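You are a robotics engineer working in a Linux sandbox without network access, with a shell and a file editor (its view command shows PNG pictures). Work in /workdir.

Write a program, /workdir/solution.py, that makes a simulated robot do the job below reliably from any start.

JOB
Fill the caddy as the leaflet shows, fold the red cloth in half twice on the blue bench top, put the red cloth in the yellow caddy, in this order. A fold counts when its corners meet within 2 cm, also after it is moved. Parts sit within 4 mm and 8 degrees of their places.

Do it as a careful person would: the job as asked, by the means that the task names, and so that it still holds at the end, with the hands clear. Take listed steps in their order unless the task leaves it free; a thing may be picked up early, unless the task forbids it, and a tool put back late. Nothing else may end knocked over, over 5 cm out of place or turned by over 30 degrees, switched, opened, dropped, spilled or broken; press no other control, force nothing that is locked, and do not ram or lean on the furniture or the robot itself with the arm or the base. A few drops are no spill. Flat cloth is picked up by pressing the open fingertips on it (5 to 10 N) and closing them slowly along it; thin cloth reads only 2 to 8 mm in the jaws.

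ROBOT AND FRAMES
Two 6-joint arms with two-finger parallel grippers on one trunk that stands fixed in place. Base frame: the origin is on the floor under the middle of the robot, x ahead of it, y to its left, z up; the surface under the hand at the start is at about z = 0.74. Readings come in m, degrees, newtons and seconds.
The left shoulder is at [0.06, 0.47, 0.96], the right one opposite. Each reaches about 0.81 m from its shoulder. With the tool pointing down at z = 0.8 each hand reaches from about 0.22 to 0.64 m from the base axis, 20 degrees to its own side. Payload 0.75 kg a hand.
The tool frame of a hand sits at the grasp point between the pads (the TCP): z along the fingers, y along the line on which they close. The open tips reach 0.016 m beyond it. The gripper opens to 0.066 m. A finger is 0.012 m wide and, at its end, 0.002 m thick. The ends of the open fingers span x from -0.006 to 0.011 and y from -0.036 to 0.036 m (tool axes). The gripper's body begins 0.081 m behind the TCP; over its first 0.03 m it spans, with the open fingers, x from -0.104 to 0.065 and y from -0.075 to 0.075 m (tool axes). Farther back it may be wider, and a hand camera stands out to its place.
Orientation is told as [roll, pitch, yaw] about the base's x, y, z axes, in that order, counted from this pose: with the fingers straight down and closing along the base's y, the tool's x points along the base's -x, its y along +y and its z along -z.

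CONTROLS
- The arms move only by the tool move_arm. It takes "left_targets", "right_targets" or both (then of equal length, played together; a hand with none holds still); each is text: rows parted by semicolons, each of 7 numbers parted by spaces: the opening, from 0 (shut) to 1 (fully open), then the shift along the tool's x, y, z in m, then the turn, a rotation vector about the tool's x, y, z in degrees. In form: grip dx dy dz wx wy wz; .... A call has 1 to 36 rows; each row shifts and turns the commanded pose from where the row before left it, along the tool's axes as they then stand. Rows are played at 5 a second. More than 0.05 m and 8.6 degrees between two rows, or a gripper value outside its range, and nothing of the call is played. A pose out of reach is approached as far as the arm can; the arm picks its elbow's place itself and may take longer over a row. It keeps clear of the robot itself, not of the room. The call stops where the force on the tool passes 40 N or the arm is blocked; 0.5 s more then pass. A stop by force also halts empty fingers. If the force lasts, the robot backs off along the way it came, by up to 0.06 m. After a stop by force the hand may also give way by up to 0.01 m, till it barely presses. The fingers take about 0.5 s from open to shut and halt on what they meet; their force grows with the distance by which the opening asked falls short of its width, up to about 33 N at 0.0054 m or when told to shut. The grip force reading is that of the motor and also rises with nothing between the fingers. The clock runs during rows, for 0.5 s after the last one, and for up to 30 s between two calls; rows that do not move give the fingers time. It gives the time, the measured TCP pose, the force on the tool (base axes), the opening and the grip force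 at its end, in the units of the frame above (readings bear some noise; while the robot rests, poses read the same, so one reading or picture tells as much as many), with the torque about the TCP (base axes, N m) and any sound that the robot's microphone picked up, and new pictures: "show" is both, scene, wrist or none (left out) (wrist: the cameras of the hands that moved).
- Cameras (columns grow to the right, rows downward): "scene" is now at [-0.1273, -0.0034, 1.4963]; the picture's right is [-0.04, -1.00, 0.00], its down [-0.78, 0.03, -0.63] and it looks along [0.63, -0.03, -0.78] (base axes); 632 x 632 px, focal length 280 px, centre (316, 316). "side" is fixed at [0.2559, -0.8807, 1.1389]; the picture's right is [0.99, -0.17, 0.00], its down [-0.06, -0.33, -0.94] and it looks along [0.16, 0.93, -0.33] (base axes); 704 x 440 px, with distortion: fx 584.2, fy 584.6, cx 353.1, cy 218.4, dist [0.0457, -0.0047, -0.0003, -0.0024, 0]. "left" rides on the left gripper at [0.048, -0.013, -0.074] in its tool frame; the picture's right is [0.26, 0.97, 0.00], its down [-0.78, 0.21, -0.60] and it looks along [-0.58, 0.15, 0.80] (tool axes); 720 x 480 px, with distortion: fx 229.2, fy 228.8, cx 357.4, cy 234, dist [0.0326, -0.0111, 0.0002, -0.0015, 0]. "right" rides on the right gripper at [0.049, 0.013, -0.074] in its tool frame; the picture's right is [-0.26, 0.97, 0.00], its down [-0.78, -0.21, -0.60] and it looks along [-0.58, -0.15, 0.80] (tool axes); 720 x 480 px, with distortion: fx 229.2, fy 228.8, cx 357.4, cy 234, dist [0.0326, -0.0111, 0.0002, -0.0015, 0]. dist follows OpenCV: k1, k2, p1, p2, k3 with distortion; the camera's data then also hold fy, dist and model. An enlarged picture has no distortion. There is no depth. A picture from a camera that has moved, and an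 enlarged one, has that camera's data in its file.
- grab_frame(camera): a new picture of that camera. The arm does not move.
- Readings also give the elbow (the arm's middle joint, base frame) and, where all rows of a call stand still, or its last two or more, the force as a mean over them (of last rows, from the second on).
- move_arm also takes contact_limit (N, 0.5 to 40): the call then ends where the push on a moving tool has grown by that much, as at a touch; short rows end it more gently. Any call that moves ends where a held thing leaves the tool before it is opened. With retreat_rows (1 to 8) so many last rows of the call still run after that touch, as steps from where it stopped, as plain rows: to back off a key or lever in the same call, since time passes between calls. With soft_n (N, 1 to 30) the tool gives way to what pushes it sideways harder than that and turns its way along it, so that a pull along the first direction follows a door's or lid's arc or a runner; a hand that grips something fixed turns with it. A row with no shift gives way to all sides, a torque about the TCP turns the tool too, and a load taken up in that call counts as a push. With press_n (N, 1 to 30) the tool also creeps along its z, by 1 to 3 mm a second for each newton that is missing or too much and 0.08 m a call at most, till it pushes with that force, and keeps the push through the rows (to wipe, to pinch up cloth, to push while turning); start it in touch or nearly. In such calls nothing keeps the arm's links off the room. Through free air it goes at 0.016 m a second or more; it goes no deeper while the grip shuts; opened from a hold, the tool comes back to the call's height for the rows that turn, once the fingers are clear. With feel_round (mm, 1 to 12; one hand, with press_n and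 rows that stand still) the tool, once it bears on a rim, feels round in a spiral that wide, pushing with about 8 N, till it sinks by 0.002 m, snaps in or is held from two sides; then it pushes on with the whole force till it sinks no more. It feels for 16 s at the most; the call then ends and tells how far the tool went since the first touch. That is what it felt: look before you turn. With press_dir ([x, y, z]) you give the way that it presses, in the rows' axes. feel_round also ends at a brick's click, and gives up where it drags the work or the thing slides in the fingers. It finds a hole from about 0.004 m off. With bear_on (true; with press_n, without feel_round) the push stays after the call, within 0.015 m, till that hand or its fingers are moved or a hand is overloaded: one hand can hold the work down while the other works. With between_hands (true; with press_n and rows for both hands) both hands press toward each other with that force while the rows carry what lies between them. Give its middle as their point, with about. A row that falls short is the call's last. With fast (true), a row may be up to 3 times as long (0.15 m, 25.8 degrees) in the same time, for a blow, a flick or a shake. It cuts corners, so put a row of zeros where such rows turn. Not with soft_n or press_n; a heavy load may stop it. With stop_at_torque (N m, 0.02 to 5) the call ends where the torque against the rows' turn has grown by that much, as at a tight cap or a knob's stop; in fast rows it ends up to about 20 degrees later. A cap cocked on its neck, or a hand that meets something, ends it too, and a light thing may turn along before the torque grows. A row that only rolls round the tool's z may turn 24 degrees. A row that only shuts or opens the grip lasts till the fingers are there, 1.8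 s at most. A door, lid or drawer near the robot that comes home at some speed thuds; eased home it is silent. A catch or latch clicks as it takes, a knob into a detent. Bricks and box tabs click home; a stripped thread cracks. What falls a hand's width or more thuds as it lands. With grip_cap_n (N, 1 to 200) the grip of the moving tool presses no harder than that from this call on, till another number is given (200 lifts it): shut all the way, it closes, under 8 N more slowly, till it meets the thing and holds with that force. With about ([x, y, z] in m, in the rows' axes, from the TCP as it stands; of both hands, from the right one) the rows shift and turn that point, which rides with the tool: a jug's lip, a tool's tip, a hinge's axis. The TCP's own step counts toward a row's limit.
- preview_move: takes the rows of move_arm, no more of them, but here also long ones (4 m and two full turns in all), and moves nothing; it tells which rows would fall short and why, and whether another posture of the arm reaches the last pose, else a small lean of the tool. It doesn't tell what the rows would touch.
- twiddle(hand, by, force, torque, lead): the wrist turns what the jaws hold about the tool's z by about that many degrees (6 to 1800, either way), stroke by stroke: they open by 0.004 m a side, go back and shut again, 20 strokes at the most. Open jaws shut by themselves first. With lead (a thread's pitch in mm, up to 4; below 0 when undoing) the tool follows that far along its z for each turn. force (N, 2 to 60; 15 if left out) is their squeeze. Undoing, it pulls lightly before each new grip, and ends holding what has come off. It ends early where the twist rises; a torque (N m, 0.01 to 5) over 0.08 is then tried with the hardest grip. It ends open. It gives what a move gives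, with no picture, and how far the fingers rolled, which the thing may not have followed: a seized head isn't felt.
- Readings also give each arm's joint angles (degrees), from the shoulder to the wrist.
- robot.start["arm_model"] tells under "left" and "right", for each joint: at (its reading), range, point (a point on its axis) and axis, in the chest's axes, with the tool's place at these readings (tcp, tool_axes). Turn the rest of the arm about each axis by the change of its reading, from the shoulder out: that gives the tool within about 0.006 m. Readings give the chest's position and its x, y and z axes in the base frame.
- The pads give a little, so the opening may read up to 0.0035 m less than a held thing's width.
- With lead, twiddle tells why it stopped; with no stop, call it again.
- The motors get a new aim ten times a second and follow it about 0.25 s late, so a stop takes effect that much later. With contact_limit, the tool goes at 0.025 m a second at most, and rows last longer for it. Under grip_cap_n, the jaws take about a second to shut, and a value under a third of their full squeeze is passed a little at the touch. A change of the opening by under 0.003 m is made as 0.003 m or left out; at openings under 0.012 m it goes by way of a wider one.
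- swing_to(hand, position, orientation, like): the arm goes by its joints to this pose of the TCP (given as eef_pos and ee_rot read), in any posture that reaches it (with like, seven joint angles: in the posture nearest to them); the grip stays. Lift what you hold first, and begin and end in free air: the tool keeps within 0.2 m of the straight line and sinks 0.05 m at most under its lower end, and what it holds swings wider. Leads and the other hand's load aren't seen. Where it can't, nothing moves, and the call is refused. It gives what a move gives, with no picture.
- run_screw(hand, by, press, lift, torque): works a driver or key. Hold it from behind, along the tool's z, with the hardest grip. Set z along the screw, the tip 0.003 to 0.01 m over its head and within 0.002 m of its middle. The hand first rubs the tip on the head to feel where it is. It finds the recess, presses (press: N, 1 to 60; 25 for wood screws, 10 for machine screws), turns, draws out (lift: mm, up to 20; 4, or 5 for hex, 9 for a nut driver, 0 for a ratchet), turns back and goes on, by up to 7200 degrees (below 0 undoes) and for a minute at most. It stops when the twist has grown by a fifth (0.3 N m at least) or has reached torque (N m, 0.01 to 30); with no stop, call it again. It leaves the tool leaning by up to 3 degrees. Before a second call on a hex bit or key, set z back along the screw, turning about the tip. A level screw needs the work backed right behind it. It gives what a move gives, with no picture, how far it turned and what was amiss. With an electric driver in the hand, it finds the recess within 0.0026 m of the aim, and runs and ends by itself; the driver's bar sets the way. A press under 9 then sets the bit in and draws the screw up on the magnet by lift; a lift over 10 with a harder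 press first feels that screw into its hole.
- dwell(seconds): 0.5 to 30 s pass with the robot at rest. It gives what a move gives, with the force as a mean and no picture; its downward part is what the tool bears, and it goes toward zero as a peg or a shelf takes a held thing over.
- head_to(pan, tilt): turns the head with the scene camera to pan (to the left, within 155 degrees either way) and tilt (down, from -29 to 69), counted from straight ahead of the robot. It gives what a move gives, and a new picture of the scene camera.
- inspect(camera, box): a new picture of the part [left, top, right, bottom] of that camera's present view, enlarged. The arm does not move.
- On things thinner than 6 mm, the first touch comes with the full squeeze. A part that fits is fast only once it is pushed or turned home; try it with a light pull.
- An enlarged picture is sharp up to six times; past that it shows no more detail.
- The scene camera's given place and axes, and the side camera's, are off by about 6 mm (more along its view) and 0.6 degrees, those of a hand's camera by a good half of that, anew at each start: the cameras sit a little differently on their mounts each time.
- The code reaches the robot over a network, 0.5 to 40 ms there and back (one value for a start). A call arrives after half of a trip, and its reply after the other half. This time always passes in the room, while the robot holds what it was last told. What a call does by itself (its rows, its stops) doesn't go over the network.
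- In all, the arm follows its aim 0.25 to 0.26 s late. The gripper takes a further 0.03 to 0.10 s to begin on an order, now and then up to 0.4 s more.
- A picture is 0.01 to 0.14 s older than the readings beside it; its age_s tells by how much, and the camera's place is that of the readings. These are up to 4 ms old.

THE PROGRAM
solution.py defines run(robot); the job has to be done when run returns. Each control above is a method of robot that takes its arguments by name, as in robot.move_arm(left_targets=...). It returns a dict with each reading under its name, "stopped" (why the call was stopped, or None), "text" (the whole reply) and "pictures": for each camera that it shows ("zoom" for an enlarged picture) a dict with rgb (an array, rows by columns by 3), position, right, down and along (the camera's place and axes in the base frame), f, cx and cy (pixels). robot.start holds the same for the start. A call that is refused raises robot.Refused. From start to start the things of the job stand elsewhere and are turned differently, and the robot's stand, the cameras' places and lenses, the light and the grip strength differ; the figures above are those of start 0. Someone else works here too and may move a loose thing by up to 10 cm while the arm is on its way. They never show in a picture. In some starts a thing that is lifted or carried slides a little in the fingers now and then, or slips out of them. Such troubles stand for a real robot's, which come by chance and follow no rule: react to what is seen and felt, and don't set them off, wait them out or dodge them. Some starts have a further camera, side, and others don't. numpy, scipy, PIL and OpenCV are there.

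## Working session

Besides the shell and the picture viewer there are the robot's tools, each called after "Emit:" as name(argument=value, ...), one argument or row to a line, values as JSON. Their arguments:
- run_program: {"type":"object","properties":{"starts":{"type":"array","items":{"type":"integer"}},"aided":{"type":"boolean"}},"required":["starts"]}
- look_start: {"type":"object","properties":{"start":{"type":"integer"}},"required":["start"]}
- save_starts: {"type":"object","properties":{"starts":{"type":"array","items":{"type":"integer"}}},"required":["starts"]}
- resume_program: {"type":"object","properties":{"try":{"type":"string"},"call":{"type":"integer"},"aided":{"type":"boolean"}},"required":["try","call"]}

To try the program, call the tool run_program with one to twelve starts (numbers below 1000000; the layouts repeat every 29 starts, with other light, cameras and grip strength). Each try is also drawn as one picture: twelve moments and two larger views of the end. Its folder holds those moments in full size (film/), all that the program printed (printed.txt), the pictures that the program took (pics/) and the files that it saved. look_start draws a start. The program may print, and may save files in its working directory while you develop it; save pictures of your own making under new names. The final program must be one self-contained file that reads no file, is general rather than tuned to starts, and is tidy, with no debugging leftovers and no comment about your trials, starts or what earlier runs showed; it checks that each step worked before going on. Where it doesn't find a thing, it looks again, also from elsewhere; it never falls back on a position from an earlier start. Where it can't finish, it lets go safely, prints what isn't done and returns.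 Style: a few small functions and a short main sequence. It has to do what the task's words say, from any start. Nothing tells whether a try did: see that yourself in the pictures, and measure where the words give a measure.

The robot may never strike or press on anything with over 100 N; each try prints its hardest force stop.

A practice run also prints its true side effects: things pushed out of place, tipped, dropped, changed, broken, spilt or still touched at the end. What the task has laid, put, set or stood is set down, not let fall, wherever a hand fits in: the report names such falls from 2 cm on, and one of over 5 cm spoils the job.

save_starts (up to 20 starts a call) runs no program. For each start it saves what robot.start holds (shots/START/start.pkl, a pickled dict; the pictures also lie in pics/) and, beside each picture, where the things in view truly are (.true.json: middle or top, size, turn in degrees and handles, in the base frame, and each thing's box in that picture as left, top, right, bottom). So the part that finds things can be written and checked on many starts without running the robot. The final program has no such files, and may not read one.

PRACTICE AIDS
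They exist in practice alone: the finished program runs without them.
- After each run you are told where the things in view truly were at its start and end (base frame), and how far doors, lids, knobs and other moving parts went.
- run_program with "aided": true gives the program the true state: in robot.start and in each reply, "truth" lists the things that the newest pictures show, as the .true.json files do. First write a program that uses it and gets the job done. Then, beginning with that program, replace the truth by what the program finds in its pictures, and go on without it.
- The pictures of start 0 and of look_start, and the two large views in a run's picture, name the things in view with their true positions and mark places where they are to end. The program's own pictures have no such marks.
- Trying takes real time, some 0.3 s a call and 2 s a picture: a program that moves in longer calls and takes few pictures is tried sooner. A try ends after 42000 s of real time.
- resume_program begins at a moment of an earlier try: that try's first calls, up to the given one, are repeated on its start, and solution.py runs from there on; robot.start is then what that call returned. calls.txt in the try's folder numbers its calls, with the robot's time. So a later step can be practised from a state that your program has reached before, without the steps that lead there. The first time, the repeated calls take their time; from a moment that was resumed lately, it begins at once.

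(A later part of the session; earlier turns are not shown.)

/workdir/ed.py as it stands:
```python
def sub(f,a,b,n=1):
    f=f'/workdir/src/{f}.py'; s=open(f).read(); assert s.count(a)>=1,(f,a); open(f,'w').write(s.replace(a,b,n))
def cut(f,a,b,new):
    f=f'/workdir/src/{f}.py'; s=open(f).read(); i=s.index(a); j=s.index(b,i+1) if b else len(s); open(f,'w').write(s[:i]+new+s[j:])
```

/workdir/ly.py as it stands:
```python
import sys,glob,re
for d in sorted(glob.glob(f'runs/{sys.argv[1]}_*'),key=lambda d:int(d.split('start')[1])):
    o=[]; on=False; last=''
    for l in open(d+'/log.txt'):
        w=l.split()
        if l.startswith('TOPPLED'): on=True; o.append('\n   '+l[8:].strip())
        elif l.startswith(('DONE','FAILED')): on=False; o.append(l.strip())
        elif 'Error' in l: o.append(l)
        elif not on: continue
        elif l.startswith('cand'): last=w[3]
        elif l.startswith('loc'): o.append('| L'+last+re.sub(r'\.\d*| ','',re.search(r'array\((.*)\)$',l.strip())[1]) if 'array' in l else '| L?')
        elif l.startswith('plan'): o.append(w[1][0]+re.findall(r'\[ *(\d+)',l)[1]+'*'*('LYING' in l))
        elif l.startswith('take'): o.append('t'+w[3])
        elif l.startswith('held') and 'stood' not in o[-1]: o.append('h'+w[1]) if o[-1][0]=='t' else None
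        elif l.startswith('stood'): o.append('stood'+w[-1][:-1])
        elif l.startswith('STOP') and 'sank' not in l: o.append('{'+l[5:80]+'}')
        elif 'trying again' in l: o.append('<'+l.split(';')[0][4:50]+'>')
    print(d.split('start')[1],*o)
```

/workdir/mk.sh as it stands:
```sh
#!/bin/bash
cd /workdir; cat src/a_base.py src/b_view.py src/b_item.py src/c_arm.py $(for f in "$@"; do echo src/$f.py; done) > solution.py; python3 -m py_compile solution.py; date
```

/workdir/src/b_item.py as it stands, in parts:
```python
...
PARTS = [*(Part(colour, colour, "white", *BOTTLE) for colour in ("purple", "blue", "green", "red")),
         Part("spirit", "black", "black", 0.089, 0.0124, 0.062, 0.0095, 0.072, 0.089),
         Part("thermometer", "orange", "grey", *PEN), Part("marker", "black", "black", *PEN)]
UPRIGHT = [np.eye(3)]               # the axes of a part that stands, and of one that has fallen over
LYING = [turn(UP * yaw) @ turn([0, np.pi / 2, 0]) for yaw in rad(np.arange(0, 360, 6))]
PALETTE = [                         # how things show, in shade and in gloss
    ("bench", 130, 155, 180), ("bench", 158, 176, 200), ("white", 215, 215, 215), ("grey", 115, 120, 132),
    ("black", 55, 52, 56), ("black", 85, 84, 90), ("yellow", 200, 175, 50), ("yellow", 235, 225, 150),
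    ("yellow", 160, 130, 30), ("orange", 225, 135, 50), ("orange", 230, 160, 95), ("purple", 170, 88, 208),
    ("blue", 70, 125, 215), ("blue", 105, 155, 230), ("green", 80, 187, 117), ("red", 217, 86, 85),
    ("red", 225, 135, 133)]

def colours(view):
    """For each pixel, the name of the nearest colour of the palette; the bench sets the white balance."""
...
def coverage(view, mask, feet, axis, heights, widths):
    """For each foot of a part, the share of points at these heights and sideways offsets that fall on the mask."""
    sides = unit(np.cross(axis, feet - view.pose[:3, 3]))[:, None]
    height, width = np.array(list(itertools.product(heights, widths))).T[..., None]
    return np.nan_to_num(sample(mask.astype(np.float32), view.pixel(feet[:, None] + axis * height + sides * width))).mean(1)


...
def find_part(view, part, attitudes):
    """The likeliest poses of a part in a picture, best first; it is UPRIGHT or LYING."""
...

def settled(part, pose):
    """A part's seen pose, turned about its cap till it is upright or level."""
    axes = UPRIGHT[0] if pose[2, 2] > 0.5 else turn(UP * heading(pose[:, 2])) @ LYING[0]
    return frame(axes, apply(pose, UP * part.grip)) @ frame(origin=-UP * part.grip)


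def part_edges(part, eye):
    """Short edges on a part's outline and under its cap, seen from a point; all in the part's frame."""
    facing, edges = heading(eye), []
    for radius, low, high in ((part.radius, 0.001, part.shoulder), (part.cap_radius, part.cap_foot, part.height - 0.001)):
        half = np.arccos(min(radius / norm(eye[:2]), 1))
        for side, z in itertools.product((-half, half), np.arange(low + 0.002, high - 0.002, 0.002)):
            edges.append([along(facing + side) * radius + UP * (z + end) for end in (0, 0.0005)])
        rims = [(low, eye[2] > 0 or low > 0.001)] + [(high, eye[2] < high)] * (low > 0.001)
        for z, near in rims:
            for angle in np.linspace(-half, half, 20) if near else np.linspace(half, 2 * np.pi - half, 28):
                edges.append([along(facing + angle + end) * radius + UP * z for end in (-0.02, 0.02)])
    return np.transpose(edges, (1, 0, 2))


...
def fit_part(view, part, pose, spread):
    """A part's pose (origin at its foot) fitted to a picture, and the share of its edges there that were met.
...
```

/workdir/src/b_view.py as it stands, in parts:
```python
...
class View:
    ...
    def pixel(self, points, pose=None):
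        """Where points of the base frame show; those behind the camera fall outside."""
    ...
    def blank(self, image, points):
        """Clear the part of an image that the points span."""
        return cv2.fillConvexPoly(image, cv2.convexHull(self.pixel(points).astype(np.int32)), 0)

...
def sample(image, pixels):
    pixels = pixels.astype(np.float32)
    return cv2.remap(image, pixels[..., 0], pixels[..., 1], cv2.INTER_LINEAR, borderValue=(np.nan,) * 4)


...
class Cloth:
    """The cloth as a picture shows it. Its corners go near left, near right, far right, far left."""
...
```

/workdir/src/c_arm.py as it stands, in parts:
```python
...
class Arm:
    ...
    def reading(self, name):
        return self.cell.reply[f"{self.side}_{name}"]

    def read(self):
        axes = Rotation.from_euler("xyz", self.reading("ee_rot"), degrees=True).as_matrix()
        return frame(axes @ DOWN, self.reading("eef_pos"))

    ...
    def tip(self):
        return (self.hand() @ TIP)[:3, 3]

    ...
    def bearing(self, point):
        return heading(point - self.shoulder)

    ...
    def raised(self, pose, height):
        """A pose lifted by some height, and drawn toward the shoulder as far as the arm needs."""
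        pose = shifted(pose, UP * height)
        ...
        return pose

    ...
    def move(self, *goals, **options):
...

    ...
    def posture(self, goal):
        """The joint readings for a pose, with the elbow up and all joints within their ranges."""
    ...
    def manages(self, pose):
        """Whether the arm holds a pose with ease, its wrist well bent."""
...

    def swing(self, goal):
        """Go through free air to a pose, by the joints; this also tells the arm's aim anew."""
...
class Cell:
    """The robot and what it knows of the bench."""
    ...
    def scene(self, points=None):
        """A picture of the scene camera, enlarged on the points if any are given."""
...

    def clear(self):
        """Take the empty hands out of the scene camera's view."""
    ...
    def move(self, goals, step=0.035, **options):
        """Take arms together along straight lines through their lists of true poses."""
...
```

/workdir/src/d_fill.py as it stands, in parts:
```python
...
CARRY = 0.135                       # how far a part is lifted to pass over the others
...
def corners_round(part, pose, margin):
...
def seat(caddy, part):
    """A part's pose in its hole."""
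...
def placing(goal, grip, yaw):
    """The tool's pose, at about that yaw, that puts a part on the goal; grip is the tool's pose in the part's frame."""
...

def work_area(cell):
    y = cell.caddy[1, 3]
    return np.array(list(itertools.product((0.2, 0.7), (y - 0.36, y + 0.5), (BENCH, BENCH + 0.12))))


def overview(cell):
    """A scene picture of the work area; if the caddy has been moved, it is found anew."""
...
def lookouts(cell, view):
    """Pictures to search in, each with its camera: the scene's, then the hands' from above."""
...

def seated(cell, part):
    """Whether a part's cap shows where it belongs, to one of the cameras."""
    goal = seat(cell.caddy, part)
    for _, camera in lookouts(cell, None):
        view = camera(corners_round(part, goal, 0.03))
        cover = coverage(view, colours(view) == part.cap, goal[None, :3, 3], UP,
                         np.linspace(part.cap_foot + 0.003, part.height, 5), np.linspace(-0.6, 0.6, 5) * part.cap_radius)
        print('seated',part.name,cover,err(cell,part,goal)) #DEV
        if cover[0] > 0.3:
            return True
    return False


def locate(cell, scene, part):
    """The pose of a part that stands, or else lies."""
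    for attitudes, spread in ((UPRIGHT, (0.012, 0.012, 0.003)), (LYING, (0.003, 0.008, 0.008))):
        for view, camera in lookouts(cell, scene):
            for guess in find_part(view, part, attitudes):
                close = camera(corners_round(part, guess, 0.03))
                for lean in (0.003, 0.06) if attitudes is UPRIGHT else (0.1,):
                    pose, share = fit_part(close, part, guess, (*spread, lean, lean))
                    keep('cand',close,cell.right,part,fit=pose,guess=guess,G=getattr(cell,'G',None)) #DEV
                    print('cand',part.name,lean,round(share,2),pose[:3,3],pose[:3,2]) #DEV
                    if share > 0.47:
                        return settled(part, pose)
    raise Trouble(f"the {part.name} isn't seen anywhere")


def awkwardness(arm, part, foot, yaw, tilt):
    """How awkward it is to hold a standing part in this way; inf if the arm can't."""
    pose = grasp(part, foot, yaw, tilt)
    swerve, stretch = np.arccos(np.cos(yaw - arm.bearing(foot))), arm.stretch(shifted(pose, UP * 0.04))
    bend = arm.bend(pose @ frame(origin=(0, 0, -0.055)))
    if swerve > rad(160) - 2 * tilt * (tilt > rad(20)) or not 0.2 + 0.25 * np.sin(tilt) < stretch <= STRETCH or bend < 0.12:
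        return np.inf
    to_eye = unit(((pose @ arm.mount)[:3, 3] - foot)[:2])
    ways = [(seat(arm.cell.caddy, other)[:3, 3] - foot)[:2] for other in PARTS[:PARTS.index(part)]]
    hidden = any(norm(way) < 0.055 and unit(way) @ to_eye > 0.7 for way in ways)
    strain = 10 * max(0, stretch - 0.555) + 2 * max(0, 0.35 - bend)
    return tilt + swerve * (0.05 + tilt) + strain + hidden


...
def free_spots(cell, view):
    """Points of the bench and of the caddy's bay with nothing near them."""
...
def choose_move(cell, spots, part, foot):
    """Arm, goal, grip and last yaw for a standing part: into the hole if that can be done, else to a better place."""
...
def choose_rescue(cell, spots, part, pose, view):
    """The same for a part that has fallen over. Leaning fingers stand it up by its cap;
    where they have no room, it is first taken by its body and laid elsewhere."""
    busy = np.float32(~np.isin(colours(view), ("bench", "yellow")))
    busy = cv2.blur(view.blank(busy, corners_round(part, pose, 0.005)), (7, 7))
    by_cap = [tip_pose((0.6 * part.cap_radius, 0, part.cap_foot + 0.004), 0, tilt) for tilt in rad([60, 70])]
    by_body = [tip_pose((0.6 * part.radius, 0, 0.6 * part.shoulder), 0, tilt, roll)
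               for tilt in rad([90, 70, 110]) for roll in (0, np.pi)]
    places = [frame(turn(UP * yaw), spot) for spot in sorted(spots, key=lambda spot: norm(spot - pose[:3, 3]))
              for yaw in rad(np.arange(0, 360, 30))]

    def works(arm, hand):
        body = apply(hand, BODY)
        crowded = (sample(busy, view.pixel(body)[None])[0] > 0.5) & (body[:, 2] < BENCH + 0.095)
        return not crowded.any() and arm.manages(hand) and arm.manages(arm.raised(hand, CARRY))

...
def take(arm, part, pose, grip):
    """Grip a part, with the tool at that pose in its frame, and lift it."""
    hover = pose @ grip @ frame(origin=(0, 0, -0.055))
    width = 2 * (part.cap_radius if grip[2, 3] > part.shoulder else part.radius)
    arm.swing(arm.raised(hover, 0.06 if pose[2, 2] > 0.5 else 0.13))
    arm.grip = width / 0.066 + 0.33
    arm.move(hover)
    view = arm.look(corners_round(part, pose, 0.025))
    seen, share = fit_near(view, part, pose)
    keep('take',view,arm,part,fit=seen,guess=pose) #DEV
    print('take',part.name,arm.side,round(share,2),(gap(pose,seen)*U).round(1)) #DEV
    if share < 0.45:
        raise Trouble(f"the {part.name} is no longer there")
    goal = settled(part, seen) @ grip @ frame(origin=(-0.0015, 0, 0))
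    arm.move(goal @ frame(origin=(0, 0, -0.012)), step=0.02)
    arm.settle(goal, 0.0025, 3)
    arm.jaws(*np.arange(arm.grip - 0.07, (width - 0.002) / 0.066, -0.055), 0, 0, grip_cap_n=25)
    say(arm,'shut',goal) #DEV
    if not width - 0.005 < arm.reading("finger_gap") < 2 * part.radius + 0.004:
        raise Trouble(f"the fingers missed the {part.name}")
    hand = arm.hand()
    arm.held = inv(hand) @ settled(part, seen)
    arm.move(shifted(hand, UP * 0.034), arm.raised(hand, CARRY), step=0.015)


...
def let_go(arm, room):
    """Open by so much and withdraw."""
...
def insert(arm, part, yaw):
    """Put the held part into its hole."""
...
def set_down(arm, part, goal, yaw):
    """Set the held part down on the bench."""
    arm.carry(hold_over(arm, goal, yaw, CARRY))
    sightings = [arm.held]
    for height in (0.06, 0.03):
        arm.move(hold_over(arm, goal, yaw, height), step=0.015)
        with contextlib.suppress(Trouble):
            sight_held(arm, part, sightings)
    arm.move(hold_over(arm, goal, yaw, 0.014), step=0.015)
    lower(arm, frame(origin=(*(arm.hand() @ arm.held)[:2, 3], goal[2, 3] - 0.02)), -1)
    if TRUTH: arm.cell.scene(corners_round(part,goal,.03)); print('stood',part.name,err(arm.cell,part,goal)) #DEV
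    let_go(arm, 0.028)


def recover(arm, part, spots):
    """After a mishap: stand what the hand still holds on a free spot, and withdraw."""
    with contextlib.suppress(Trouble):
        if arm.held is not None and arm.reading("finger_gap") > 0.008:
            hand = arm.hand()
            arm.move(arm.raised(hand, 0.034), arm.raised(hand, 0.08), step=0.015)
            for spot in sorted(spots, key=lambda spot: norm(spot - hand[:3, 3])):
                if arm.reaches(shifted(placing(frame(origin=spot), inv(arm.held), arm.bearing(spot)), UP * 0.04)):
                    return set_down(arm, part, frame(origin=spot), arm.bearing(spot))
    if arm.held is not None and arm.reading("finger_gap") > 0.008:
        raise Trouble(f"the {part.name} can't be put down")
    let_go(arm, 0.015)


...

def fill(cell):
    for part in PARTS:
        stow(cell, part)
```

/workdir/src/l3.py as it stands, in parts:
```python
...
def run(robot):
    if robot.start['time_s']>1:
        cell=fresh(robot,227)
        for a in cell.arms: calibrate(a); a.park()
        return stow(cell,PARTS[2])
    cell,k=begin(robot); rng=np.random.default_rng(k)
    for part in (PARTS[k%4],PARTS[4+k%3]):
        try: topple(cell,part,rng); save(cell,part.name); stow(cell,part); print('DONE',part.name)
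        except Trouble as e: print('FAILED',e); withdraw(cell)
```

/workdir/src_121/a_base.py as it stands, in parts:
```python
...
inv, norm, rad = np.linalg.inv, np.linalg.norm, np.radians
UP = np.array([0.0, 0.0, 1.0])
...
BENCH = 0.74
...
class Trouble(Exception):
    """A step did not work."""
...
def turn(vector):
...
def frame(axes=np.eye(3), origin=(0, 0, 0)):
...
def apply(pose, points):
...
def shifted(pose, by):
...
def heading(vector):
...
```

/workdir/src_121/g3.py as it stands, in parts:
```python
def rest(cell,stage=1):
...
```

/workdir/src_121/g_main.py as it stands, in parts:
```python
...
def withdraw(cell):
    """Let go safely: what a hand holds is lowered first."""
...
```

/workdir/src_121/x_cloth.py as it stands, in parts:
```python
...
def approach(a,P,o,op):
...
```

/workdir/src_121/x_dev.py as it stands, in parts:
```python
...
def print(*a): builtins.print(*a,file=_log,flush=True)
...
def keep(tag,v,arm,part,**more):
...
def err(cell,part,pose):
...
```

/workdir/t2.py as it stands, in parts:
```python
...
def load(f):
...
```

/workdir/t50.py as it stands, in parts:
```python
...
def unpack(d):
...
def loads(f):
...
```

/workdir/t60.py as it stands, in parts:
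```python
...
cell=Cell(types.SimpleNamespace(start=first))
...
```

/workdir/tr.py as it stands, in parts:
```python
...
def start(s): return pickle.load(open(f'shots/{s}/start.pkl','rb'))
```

View /workdir/v/a.png

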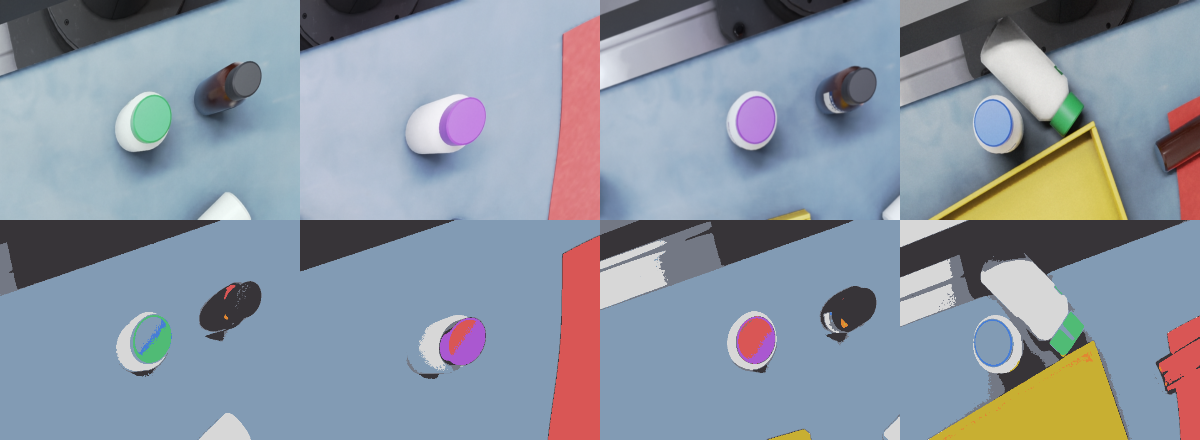

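```bash
cd /workdir && cat > t66.py <<'E'
from t50 import *
for a in '130_start1:16 130_start11:25 130_start7:25 130_start7:63'.split():
    d,i=a.split(':'); r=[r for r in loads(f'runs/{d}/d.pkl') if r['tag']=='cand'][int(i)]
    v=unpack(r); b=np.median(v.rgb[v.rgb[...,2]>1.1*v.rgb[...,0]+5],0); g=PALETTE[0][1:]/b; g=np.sqrt(g*g.mean())
    print(a,(sample(v.rgb,v.pixel(apply(r['fit'],[[[0,0,.085],[.008,0,.085],[-.008,0,.085],[0,.008,.085],[0,-.008,.085],[-.0135,0,.078]]])))*g).round().tolist())
E
python3 t66.py; python3 ly.py 130 | cut -c1-330
```

```text
130_start1:16 [[[106.0, 178.0, 150.0], [103.0, 176.0, 147.0], [110.0, 178.0, 152.0], [105.0, 178.0, 149.0], [109.0, 178.0, 151.0], [87.0, 165.0, 125.0]]]
130_start11:25 [[[152.0, 111.0, 189.0], [152.0, 109.0, 189.0], [153.0, 113.0, 189.0], [152.0, 109.0, 189.0], [153.0, 113.0, 189.0], [160.0, 142.0, 189.0]]]
130_start7:25 [[[167.0, 122.0, 202.0], [167.0, 119.0, 203.0], [168.0, 127.0, 203.0], [166.0, 120.0, 202.0], [169.0, 127.0, 204.0], [160.0, 127.0, 194.0]]]
130_start7:63 [[[nan, nan, nan], [nan, nan, nan], [nan, nan, nan], [nan, nan, nan], [nan, nan, nan], [nan, nan, nan]]]
0 
   purple [0.274, -0.26, 0.758] 90 | L0.9[-3,1,4]),-1,90 r60* t0.78 {83.3 stopped in row 1 (right hand): the force on the tool passed its limit } <ped in row 1 (right hand): the force on the to> | L0.9[-3,1,4]),-1,90 r60* t0.93 {113.7 stopped in row 1 (right hand): the force on the tool passed its limit} <ped in row 1 (right han
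   spirit [0.382, 0.006, 0.753] 90 | L0.53[273,56,34]),-18,90 l46 t0.38 <spirit is no longer there> | L0.52[309,62,36]),-18,90 l56 t0.41 <spirit is no longer there> | L0.54[310,62,35]),-18,90 l56 t0.39 <spirit is no longer there> | L0.49[294,51,1]),-19,90 FAILED no arm can pick up the fallen spirit
1 
   blue [0.285, -0.237, 0.758] 90 | L0.89[-0,1,-0]),1,90 r90* t0.8 h90 stood90 | L0.99[-99,-41,25]),59,90 r0 t0.95 h90 | L0.82[0,1,4]),-4,90 r90* t0.87 h90 stood90 | L0.88[-0,-0,-2]),3,90 r60* t0.9 h4 stood1 | L1.0[5,-1,-4]),79,0 r0 t0.96 h0 {299.7 stopped in row 2 (right hand): the force on the tool passed its limit} <ped in ro
   thermometer [0.292, -0.086, 0.748] 89 | L0.84[-2,2,3]),-3,89 r90* t0.7 h89 stood90 | L0.86[-0,-1,4]),-1,89 r60* t0.82 {508.2 stopped in row 1 (right hand): the force on the tool passed its limit} <ped in row 1 (right hand): the force on the to> | L0.95[0,-0,4]),-1,89 r60* t0.85 {544.9 stopped in row 1 (right hand): the force 
2 
   green [0.336, -0.056, 0.758] 90 | L0.92[-2,-1,0]),0,90 FAILED no arm can pick up the fallen green 
   marker [0.453, -0.13, 0.768] 69 | L0.48[-14,-439,-16]),-78,69 FAILED no arm can pick up the fallen marker
3 
   red [0.41, -0.025, 0.758] 90 | L0.96[0,1,-0]),0,90 r70* t0.88 h3 stood1 | L0.88[-0,3,0]),-64,0 r15 t1.0 h1 DONE red 
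   spirit [0.327, -0.233, 0.753] 90 | L0.48[-33,9,30]),-123,90 r0 t0.47 {204.9 stopped in row 1 (right hand): the force on the tool passed its limit} <ped in row 1 (right hand): the force on the to> | L0.49[398,274,35]),-123,90 FAILED no arm can move the spirit
5 
   blue [0.295, -0.378, 0.758] 90 | L0.99[0,1,-0]),-180,90 r90* t0.71 h90 stood90 | L0.99[-0,1,0]),0,90 r70* t0.84 h3 stood1 | L0.94[0,-0,-1]),42,0 r0 t1.0 h1 DONE blue 
   marker [0.581, -0.265, 0.753] 89 | L0.47[111,326,52]),-37,89 FAILED no arm can move the marker
6 
   green [0.393, -0.223, 0.758] 90 | L0.88[0,2,-0]),180,90 FAILED no arm can pick up the fallen green 
   spirit [0.362, -0.165, 0.754] 89 | L0.84[3,1,-0]),-175,89 FAILED no arm can pick up the fallen spirit
7 
   red [0.342, -0.112, 0.758] 90 | L0.87[-89,-147,24]),58,90 r0 t0.98 h90 | L0.82[-0,-1,-1]),178,90 r90* t0.78 h89 stood90 | L0.95[1,0,-2]),179,90 r60* <right arm has no posture for [ 0.51 -0.34  0.9> | L0.94[4,-1,-5]),180,90 r60* <right arm has no posture for [ 0.51 -0.34  0.9> | L0.95[0,1,-1]),179,90 r60* <right arm has no pos
   thermometer [0.459, -0.559, 0.748] 89 | L0.48[222,568,56]),-23,89 FAILED no arm can move the thermometer
8 
   purple [0.302, -0.263, 0.757] 90 | L0.66[1,-1,2]),1,90 FAILED no arm can pick up the fallen purple 
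   marker [0.342, -0.124, 0.748] 89 | L0.47[411,261,53]),99,89 FAILED no arm can move the marker
9 
   blue [0.316, -0.497, 0.758] 90 | L0.9[0,-1,-0]),-180,90 r90* t0.75 h89 {101.9 stopped in row 1 (right hand): the force on the tool passed its limit} <ped in row 1 (right hand): the force on the to> FAILED the blue can't be put down 
   spirit [0.257, -0.107, 0.753] 90 | L0.78[2,0,0]),-1,90 r90* t0.72 h89 stood91 | L0.52[7,14,-3]),-3,90 r60* t0.8 h2 stood2 | L0.8[6,-1,-6]),-49,0 r5 t0.77 h1 DONE spirit
10 
   green [0.283, -0.08, 0.758] 90 | L0.51[13,-24,24]),50,90 r0 t0.38 <green is no longer there> | L0.49[16,-21,23]),50,90 r0 t0.4 <green is no longer there> | L0.47[16,-21,24]),50,90 r0 t0.37 <green is no longer there> | L0.75[-1,4,-1]),2,90 r60* t0.86 h89 stood89 | L0.51[39,20,29]),-38,89 r0 t0.4 <green is no longer there> | L0
   thermometer [0.473, -0.429, 0.748] 89 | L0.86[0,-1,3]),3,89 r90* t0.61 {337.1 stopped in row 1 (right hand): the force on the tool passed its limit} <ped in row 1 (right hand): the force on the to> | L0.85[2,-2,0]),3,89 r90* t0.67 {371.4 stopped in row 1 (right hand): the force on the tool passed its limit} <ped in row 1 (rig
11 
   red [0.465, -0.089, 0.758] 90 | L1.0[-186,-1,23]),-131,90 r0 t1.0 h90 | L0.83[-2,-0,0]),2,90 r90* t0.8 h89 stood90 | L0.93[2,-0,-3]),0,90 r60* t0.79 h1 stood0 | L0.99[4,-2,-4]),42,0 r0 t1.0 h1 {261.7 stopped in row 3 (right hand): the force on the tool passed its limit} <ped in row 3 (right hand): the force on the to> stood1 
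   marker [0.293, -0.128, 0.748] 89 | L0.67[-21,-3,53]),-150,89 r0 t0.25 <marker is no longer there> | L0.64[-22,-2,54]),-150,89 r0 t0.24 <marker is no longer there> | L0.64[-28,0,56]),-150,89 r0 t0.2 <marker is no longer there> | L0.64[-22,-2,55]),-150,89 r0 t0.28 <marker is no longer there> | L0.62[-21,-3,53]),-150,89 r0 t0.25
12 
   purple [0.458, -0.246, 0.758] 90 | L0.54[-20,8,25]),-159,90 r0 t0.5 <fingers missed the purple> | L0.53[-20,8,24]),-159,90 r0 t0.49 <fingers missed the purple> | L0.51[-20,8,24]),-159,90 r0 t0.49 <fingers missed the purple> | L0.54[-20,8,25]),-159,90 r0 t0.49 <fingers missed the purple> | L0.54[-20,8,24]),-159,90 r0 t0.49 <fi
   spirit [0.391, -0.197, 0.753] 90 | L0.81[-1,1,2]),1,90 r90* t0.61 h89 stood91 {241.1 stopped in row 3 (right hand): the force on the tool passed its limit} <ped in row 3 (right hand): the force on the to> FAILED the spirit can't be put down
```

```bash
cd /workdir && cat t60.py; cat > p1.py <<'E'
from ed import *
B,D='src/b_item.py','src/d_fill.py'
sub(B,'''    ("blue", 70, 125, 215), ("blue", 105, 155, 230), ("green", 80, 187, 117), ("red", 217, 86, 85),
    ("red", 225, 135, 133)]''','''    ("purple", 170, 122, 205), ("blue", 70, 125, 215), ("blue", 105, 155, 230), ("green", 80, 187, 117),
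    ("green", 104, 182, 146), ("red", 217, 86, 85), ("red", 225, 135, 133)]''')
cut(B,'def settled','def part_edges','''def cap_cover(view, part, pose):
    """The share of a standing part's cap that shows in its colour."""
    return coverage(view, colours(view) == part.cap, pose[None, :3, 3], pose[:3, 2],
                    np.linspace(part.cap_foot + 0.003, part.height, 5), np.linspace(-0.6, 0.6, 5) * part.cap_radius)[0]


def settled(view, part, pose):
    """A part's seen pose, made upright; or else made level and slid along the line of sight onto the bench."""
    axes, cap, eye = UPRIGHT[0], apply(pose, UP * part.grip), view.pose[:3, 3]
    if pose[2, 2] < 0.5:
        axes = turn(UP * heading(pose[:, 2])) @ LYING[0]
        cap = eye + (cap - eye) * (BENCH + 0.002 + part.radius - eye[2]) / (cap - eye)[2]
    return frame(axes, cap) @ frame(origin=-UP * part.grip)


''')
cut(D,'def seated','def awkwardness','''def seated(cell, part):
    """Whether a part's cap shows where it belongs, to one of the cameras."""
    goal = seat(cell.caddy, part)
    print('seated',part.name,round(cap_cover(cell.scene(corners_round(part, goal, 0.03)), part, goal),2),err(cell,part,goal)) #DEV
    return any(cap_cover(camera(corners_round(part, goal, 0.03)), part, goal) > 0.3 for _, camera in lookouts(cell, None))


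def candidates(cell, scene, part):
    """Poses in which a part seems to stand, or else to lie, each with the share of its edges that were met."""
    for attitudes, spread, leans in ((UPRIGHT, (0.012, 0.012, 0.003), (0.003, 0.06)), (LYING, (0.003, 0.008, 0.008), [0.1])):
        for view, camera in lookouts(cell, scene):
            for guess in find_part(view, part, attitudes):
                close = camera(corners_round(part, guess, 0.03))
                for lean in leans:
                    pose, share = fit_part(close, part, guess, (*spread, lean, lean))
                    keep('cand',close,cell.right,part,fit=pose,guess=guess,G=getattr(cell,'G',None)) #DEV
                    print('cand',part.name,lean,round(share,2),pose[:3,3],pose[:3,2]) #DEV
                    if share > 0.47 and (attitudes is LYING or cap_cover(close, part, pose) > 0.4):
                        yield settled(close, part, pose), share


def locate(cell, scene, part, tried):
    """A part's pose. Faint candidates, and those that were tried in vain, count only if no better one turns up."""
    best, merit = None, 0
    for pose, share in candidates(cell, scene, part):
        share -= 0.2 * sum(norm((pose - other)[:3, 3]) < 0.03 and abs(pose - other)[2, 2] < 0.5 for other in tried)
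        if share > merit:
            best, merit = pose, share
        if merit > 0.55:
            break
    if best is None:
        raise Trouble(f"the {part.name} isn't seen anywhere")
    cell.clear()
    return best


''')
sub(D,'settled(part, seen) @ grip','settled(view, part, seen) @ grip')
sub(D,'inv(hand) @ settled(part, seen)','inv(hand) @ settled(view, part, seen)')
sub(D,'goal[2, 3] - 0.02)), -1)','goal[2, 3] - 0.003 - 0.017 * goal[2, 2])), -1)')
cut(D,'def recover','def fill','''def holds(arm):
    return arm.held is not None and arm.reading("finger_gap") > 0.008


def recover(arm, part, spots):
    """After a mishap: put what the hand still holds on a free spot, as it hangs, and withdraw."""
    for spot in sorted(spots, key=lambda spot: norm(spot - arm.tip())) if holds(arm) else []:
        with contextlib.suppress(Trouble):
            hand = arm.hand()
            goal = frame(origin=spot) if (hand @ arm.held)[2, 2] > 0.5 else bed(part, spot, heading((hand @ arm.held)[:, 2]))
            if holds(arm) and arm.manages(placing(goal, inv(arm.held), arm.bearing(spot))):
                arm.move(arm.raised(hand, 0.034), arm.raised(hand, 0.08), step=0.015)
                return set_down(arm, part, goal, arm.bearing(spot))
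    if holds(arm):
        raise Trouble(f"the {part.name} can't be put down")
    let_go(arm, 0.015)


def stow(cell, part):
    """Bring a part into its hole, by way of the bench where no one grip reaches both places."""
    view, tried = overview(cell), []
    for _ in range(9):
        spots, pose = free_spots(cell, view), locate(cell, view, part, tried)
        print('loc',part.name,pose[:3,3],err(cell,part,pose)) #DEV
        arm, direct = None, False
        try:
            arm, goal, grip, yaw = (choose_move(cell, spots, part, pose[:3, 3]) if pose[2, 2] > 0.5 else
                                    choose_rescue(cell, spots, part, pose, view))
            print('plan',arm.side,goal[:3,3],np.degrees([np.arccos(-grip[2,2]),heading((pose@grip)[:,1])-np.pi/2,yaw]).round(),'LYING'*int(pose[2,2]<.5)) #DEV
            take(arm, part, pose, grip)
            if np.allclose(goal, seat(cell.caddy, part)):
                insert(arm, part, yaw)
                direct = True
            else:
                set_down(arm, part, goal, yaw)
        except Trouble as trouble:
            print(f"{trouble}; trying again")
            if arm is None or arm.held is None:
                tried.append(pose)
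            if arm is not None:
                recover(arm, part, spots)
        view = overview(cell)
        if direct and seated(cell, part):
            return
    raise Trouble(f"the {part.name} isn't in its hole")


''')
E
sed -n '/^def placing/,/^$/p' src/d_fill.py; for s in 1 11; do grep -n -B8 -A3 'STOP.*\(299.7\|261.7\)' runs/130_start$s/log.txt | cut -c1-200; done
```

```text
from t50 import *
import json,time
from PIL import Image
first=pickle.load(open('shots/227/start.pkl','rb'))
cell=Cell(types.SimpleNamespace(start=first))
print(np.degrees(cell.right.limits))
def pic(f):
    d=json.load(open(f+'.json')); d['rgb']=np.array(Image.open(f+'.png').convert('RGB')); return View(d)
view=pic('runs/122_start227/pics/134_zoom')
cell.caddy=on_bench((.483,-.216),rad(166))
if __name__=='__main__':
  for p in PARTS:
    t=time.time(); print(p.name,[(g[:3,3],round(np.degrees(heading(g[:,2])))) for g in find_part(view,p,LYING)],round(time.time()-t,1))
  spots=free_spots(cell,view); print(len(spots))
  rng=np.random.default_rng(0)
  for i in range(30):
    part=PARTS[[2,5][i%2]]; yaw=rng.uniform(-180,180); mid=np.array([rng.uniform(.23,.55),rng.uniform(-.5,.05),BENCH+part.radius])
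    pose=frame(turn(UP*rad(yaw))@LYING[0],mid)@frame(origin=-UP*part.height/2); t=time.time()
    try:
        arm,goal,grip,y=choose_rescue(cell,spots,part,pose,view)
        print(part.name[:3],mid[:2],round(yaw),arm.side,goal[:3,3],round(np.degrees(np.arccos(-grip[2,2]))),np.degrees(arm.posture(pose@grip)).round(),np.degrees(arm.posture(goal@grip)).round(),round(time.time()-t,1))
    except Trouble as e: print(mid,yaw,e,round(time.time()-t,1))
def placing(goal, grip, yaw):
    """The tool's pose, at about that yaw, that puts a part on the goal; grip is the tool's pose in the part's frame."""
    return goal @ frame(turn(UP * (yaw + np.pi / 2 - heading((goal @ grip)[:, 1])))) @ grip

128-loc blue [ 0.519 -0.149  0.74 ] (array([ 5.2, -1.1, -4.7]), 79, 0)
129-plan right [ 0.405 -0.261  0.745] [ 0. 30. 30.] 
130-take blue right 0.96 [-4.1  2.9  4.5 -0.1 -0.2  0. ]
131-shut r t 289.8 [ 0.517 -0.145  0.829] [ 0.5  0.7 -2.5 -0.2 -0.1  0.4] F [-5.2, -3.4, 5.5] gap 0.0281 20.2
132-held 0 0.81 0.81 [ 1.7  0.6  1.5  0.3 -0.8  0. ] [ 1.7  0.6  1.3  0.3 -0.7  0. ] foot [ 0.5 -0.3 83. ] cap [ 1.8 -0.5 -4. ]
133-hole 276 [ 0.9  0.5  0.5 -0.1  0.3 -0.2] [ 0.6  0.1 -0.2]
134-held 3 0.59 0.84 [ 2.   1.2 -1.1  0.4 -0.7 -0. ] [-6.6 -4.4  0.2 -3.7  5.7  0. ] foot [-1.9 -0.3 84. ] cap [ 0.7 -0.5 -3. ]
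135-hole 279 [ 0.1  0.5 -0.4 -0.1  0.3  0. ] [ 0.7 -0.2  0.9]
136:STOP 299.7 stopped in row 2 (right hand): the force on the tool passed its limit at 51 N (the reading [([0.4234, -0.2484, 0.9145], [-8.6, -6.0, -0.4])]
137-stopped in row 2 (right hand): the force on the tool passed its limit at 51 N (the readings are from after the stop); the commanded pose is now the measured one; trying again
138-held 4 0.96 0.97 [-3.7 -2.1  0.4 -1.7  3.  -0. ] [-3.7 -2.1  0.3 -1.7  3.1 -0.1] foot [12.6 -0.7 82. ] cap [-1.6 -0.3 -3.8]
139-held 1 0.89 0.92 [-0.1 -0.   0.2 -0.   0.  -0. ] [ 0.   0.  -0.2 -0.   0.1  0. ] foot [12.6 -0.7 81.9] cap [-1.6 -0.3 -4. ]
184-loc red [ 0.43  -0.428  0.74 ] (array([ 4.9, -2.7, -4.4]), 42, 0)
185-plan right [ 0.531 -0.189  0.745] [ 0. 10. 80.] 
186-take red right 1.0 [-5.1  3.5  5.1  0.  -0.1 -0. ]
187-shut r t 251.4 [ 0.425 -0.421  0.831] [-1.5  2.7 -1.5  0.3  0.4 -0. ] F [-0.8, 0.0, 5.1] gap 0.0256 23.8
188-held 1 0.82 0.82 [-0.7  1.3  0.8 -1.2  0.   0. ] [-0.7  1.3  0.8 -1.1  0.1  0. ] foot [ 0.5 -2.1 84.6] cap [ 0.6  0.2 -2.3]
189-hole 103 [1.5 0.2 0.4 0.2 0.4 0.1] [ 0.4 -1.3 -0.4]
190-held 2 0.83 0.82 [-3.5  2.9  0.9  2.2  2.7  0. ] [-3.9  2.9  0.7  2.3  3.1 -0. ] foot [ 3.5  1.3 83.8] cap [ 0.1 -0.3 -3.1]
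191-hole 98 [-0.8  0.3  0.3  0.2 -0.2  0. ] [-0.5  0.4  0. ]
192:STOP 261.7 stopped in row 3 (right hand): the force on the tool passed its limit at 47 N (the reading [([0.5362, -0.1651, 0.9127], [-0.7, 0.3, 3.9])]
193-stopped in row 3 (right hand): the force on the tool passed its limit at 47 N (the readings are from after the stop); the commanded pose is now the measured one; trying again
194-held 4 0.93 0.43 [-4.9  1.1 -1.7  0.7  3.7 -0. ] [-6.4  1.7  4.7  2.6  8.8 -0. ] foot [ 5.1 -0.3 86.4] cap [-0.2 -0.  -0.5]
195-held 1 0.92 0.93 [-0.1  0.  -0.   0.1  0.1  0. ] [-0.1  0.  -0.   0.1  0.2  0. ] foot [ 5.2 -0.3 86.4] cap [-0.3 -0.1 -0.4]
```

```bash
cd /workdir && python3 - <<'E'
s=open('p1.py').read()
a=s.index("cut(D,'def recover'")
s=s[:a]+'''cut(D,'def recover','def fill',\'\'\'def recover(arm, part, spots):
    """After a mishap: stand a part that is still held by its cap on a free spot, and withdraw."""
    with contextlib.suppress(Trouble):
        hand = arm.hand()
        if arm.held is None or arm.reading("finger_gap") < 0.008:
            return let_go(arm, 0.015)
        for spot in sorted(spots, key=lambda spot: norm(spot - hand[:3, 3])):
            goal, grip, yaw = frame(origin=spot), inv(arm.held), arm.bearing(spot)
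            if grip[2, 3] > part.shoulder and arm.manages(shifted(placing(goal, grip, yaw), UP * 0.03)):
                arm.move(arm.raised(hand, 0.034), arm.raised(hand, 0.08), step=0.015)
                return set_down(arm, part, goal, yaw)
    withdraw(arm.cell)


def move_on(cell, view, part, pose):
    """Move a part on from a pose. Tells whether it went to its hole."""
    spots = free_spots(cell, view)
    arm, goal, grip, yaw = (choose_move(cell, spots, part, pose[:3, 3]) if pose[2, 2] > 0.5 else
                            choose_rescue(cell, spots, part, pose, view))
    print('plan',arm.side,goal[:3,3],np.degrees([np.arccos(-grip[2,2]),heading((pose@grip)[:,1])-np.pi/2,yaw]).round(),'LYING'*int(pose[2,2]<.5)) #DEV
    direct = np.allclose(goal, seat(cell.caddy, part))
    try:
        take(arm, part, pose, grip)
        insert(arm, part, yaw) if direct else set_down(arm, part, goal, yaw)
    except Trouble:
        recover(arm, part, spots)
        raise
    return direct


def stow(cell, part):
    """Bring a part into its hole, by way of the bench where no one grip reaches both places."""
    view, tried = overview(cell), []
    for _ in range(9):
        pose, direct = locate(cell, view, part, tried), False
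        print('loc',part.name,pose[:3,3],err(cell,part,pose)) #DEV
        try:
            direct = move_on(cell, view, part, pose)
        except Trouble as trouble:
            print(f"{trouble}; trying again")
            tried.append(pose)
        view = overview(cell)
        if direct and seated(cell, part):
            return
    raise Trouble(f"the {part.name} isn't in its hole")


\'\'\')
'''
s=s.replace('share -= 0.2 *','share -= 0.13 *')
open('p1.py','w').write(s)
E
cp -r src src_130; python3 p1.py; cat > t67.py <<'E'
from t50 import *
import time
def lying(t,G,part):
    a=rad(t['yaw']); return None
ims=[]
for a in sys.argv[1:]:
    s,k=a.split(':'); part=[p for p in PARTS if p.name==k][0]
    cell=Cell(types.SimpleNamespace(start=pickle.load(open(f'shots/{s}/start.pkl','rb'))))
    for r in loads(f'runs/130_start{s}/d.pkl'):
        if r['tag']=='over': o=r
        if r['tag']=='cand' and r['k']==k and r['fit'][2,2]<.5 and norm(apply(r['fit'],UP*part.height/2)-apply(r['G'],r['truth']['centre']))<.01: break
    view=unpack(o); cell.caddy=o['caddy']; pose=settled(unpack(r),part,r['fit']); spots=free_spots(cell,view); t=time.time()
    im=view.rgb.astype(np.uint8)[...,::-1].copy()
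    for p in view.pixel(spots): cv2.circle(im,tuple(p.astype(int)),1,(0,0,255),-1)
    try:
        arm,goal,grip,y=choose_rescue(cell,spots,part,pose,view)
        print(a,arm.side,goal[:3,3],round(np.degrees(np.arccos(-grip[2,2]))),np.degrees(arm.posture(pose@grip)).round(),np.degrees(arm.posture(goal@grip)).round(),round(time.time()-t,1))
    except Trouble as e: print(a,e,round(time.time()-t,1))
    ims.append(cv2.resize(im,(560,560)))
while len(ims)%2: ims.append(ims[0]*0)
cv2.imwrite('v/a.png',np.vstack([np.hstack(ims[i:i+2]) for i in range(0,len(ims),2)]))
E
python3 t67.py 2:green 6:green 6:spirit 8:purple
```

```text
Traceback (most recent call last):
  File "/workdir/p1.py", line 3, in <module>
    sub(B,'''    ("blue", 70, 125, 215), ("blue", 105, 155, 230), ("green", 80, 187, 117), ("red", 217, 86, 85),
    ~~~^^^^^^^^^^^^^^^^^^^^^^^^^^^^^^^^^^^^^^^^^^^^^^^^^^^^^^^^^^^^^^^^^^^^^^^^^^^^^^^^^^^^^^^^^^^^^^^^^^^^^^^^^
  File "/workdir/ed.py", line 2, in sub
    f=f'/workdir/src/{f}.py'; s=open(f).read(); assert s.count(a)>=1,(f,a); open(f,'w').write(s.replace(a,b,n))
                                ~~~~^^^
FileNotFoundError: [Errno 2] No such file or directory: '/workdir/src/src/b_item.py.py'
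Traceback (most recent call last):
  File "/workdir/t67.py", line 12, in <module>
    view=unpack(o); cell.caddy=o['caddy']; pose=settled(unpack(r),part,r['fit']); spots=free_spots(cell,view); t=time.time()
                                                ~~~~~~~^^^^^^^^^^^^^^^^^^^^^^^^^
TypeError: settled() takes 2 positional arguments but 3 were given
```

View /workdir/v/a.png

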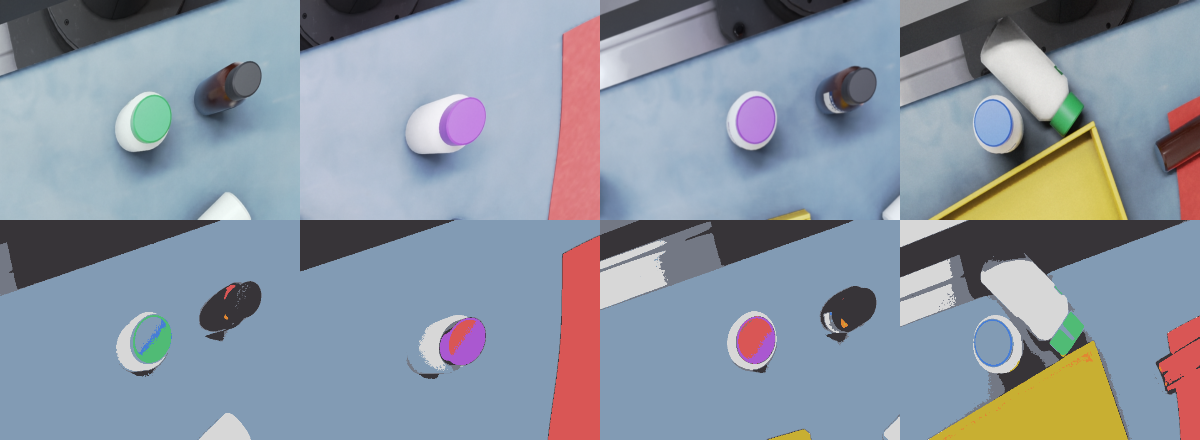

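```bash
cd /workdir && cat ed.py; sed -i "s#B,D='src/b_item.py','src/d_fill.py'#B,D='b_item','d_fill'#" p1.py && python3 p1.py && python3 t67.py 2:green 6:green 6:spirit 8:purple
```

```text
def sub(f,a,b,n=1):
    f=f'/workdir/src/{f}.py'; s=open(f).read(); assert s.count(a)>=1,(f,a); open(f,'w').write(s.replace(a,b,n))
def cut(f,a,b,new):
    f=f'/workdir/src/{f}.py'; s=open(f).read(); i=s.index(a); j=s.index(b,i+1) if b else len(s); open(f,'w').write(s[:i]+new+s[j:])
2:green right [ 0.434 -0.335  0.763] 90 [  55.   43.   83.   -0.   54. -138.] [ 18.  34. 100.   0.  46.  18.] 0.3
6:green no arm can pick up the fallen green 0.5
6:spirit no arm can pick up the fallen spirit 0.4
8:purple no arm can pick up the fallen purple 0.5
```

View /workdir/v/a.png

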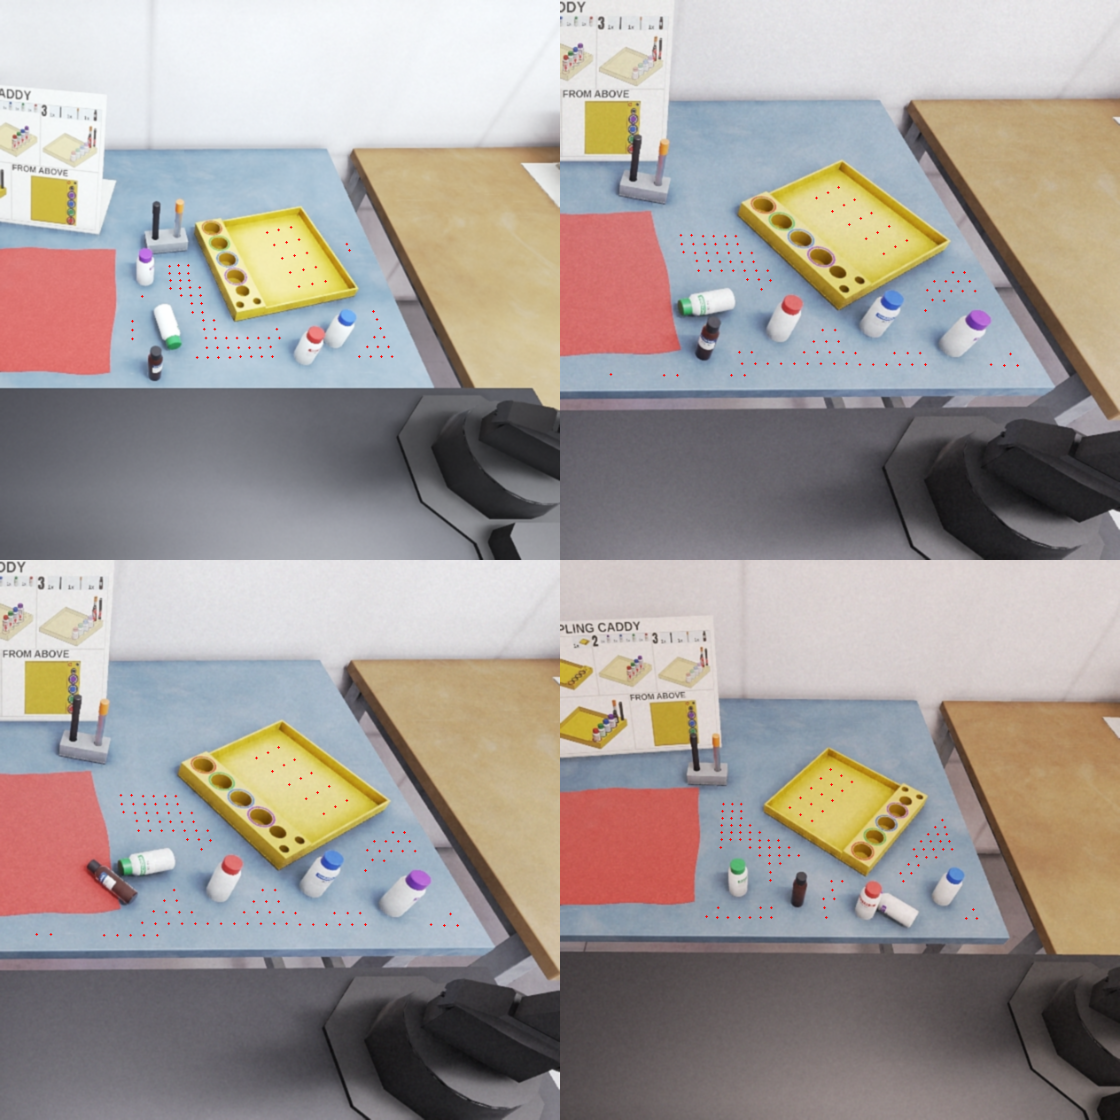

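```bash
cd /workdir && cat > p2.py <<'E'
from ed import *
D='d_fill'
sub(D,'''    busy = np.float32(~np.isin(colours(view), ("bench", "yellow")))
''','''    busy = view.blank(np.float32(~np.isin(colours(view), ("bench", "yellow"))), Cloth(view).outline)
''')
sub(D,'''and arm.manages(hand) and arm.manages(arm.raised(hand, CARRY))''','''and all(map(arm.manages, (hand, *approach(arm, hand), arm.raised(hand, CARRY))))''')
sub(D,'''def work_area''','''def approach(arm, hand):
    """Two poses on the way to a grip: high over the parts, and just behind it."""
    hover = hand @ frame(origin=(0, 0, -0.055))
    return arm.raised(hover, max(0.06, BENCH + 0.2 - hover[2, 3])), hover


def work_area''')
sub(D,'''    hover = pose @ grip @ frame(origin=(0, 0, -0.055))
''','''    high, hover = approach(arm, pose @ grip)
''')
sub(D,'''arm.swing(arm.raised(hover, 0.06 if pose[2, 2] > 0.5 else 0.13))''','arm.swing(high)')
cut(D,'def stow',None,'''def stow(cell, part):
    """Bring a part into its hole, by way of the bench where no one grip reaches both places. Tells whether it is in."""
    view, tried = overview(cell), []
    for _ in range(7):
        pose, direct = locate(cell, view, part, tried), False
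        if pose is None:
            break
        print('loc',part.name,pose[:3,3],err(cell,part,pose)) #DEV
        try:
            direct = move_on(cell, view, part, pose)
        except Trouble as trouble:
            print(f"{trouble}; trying again")
            tried.append(pose)
        view = overview(cell)
        if direct and seated(cell, part):
            return True
        if len(tried) == 4:
            break
    return False


def fill(cell):
    """Stow the four bottles, then the rest. A part that can't be had is tried again once others are out of its way."""
    left = list(PARTS)
    for part in PARTS[:4] + PARTS * 2:
        if part in left and stow(cell, part):
            left.remove(part)
    if left:
        raise Trouble(f"not in its hole: {', '.join(part.name for part in left)}")


''')
sub(D,'''    if best is None:
        raise Trouble(f"the {part.name} isn't seen anywhere")
''','')
sub(D,'''"""A part's pose. Faint candidates, and those that were tried in vain, count only if no better one turns up."""''','''"""A part's pose, or None. Faint candidates, and those tried in vain, count only if no better one turns up."""''')
sub('l3','''stow(cell,part); print('DONE',part.name)''','''print('DONE' if stow(cell,part) else 'FAILED',part.name)''')
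E
python3 p2.py && python3 t67.py 2:green 6:green 6:spirit 8:purple 7:red && ./mk.sh d_fill e_haul f_fold x_dev x_dev2 g_main l1 l3
```

```text
2:green no arm can pick up the fallen green 0.5
6:green right [ 0.46 -0.3   0.74] 60 [ 52.  47.  80. -24.  74. -40.] [ 41.  54.  69. -42. 102. 140.] 0.2
6:spirit right [ 0.276 -0.24   0.752] 90 [45. 37. 95. -0. 48. -5.] [  43.   24.  123.   -0.   33. -137.] 0.3
8:purple no arm can pick up the fallen purple 0.6
7:red no arm can pick up the fallen red 0.7
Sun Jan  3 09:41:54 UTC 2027
```

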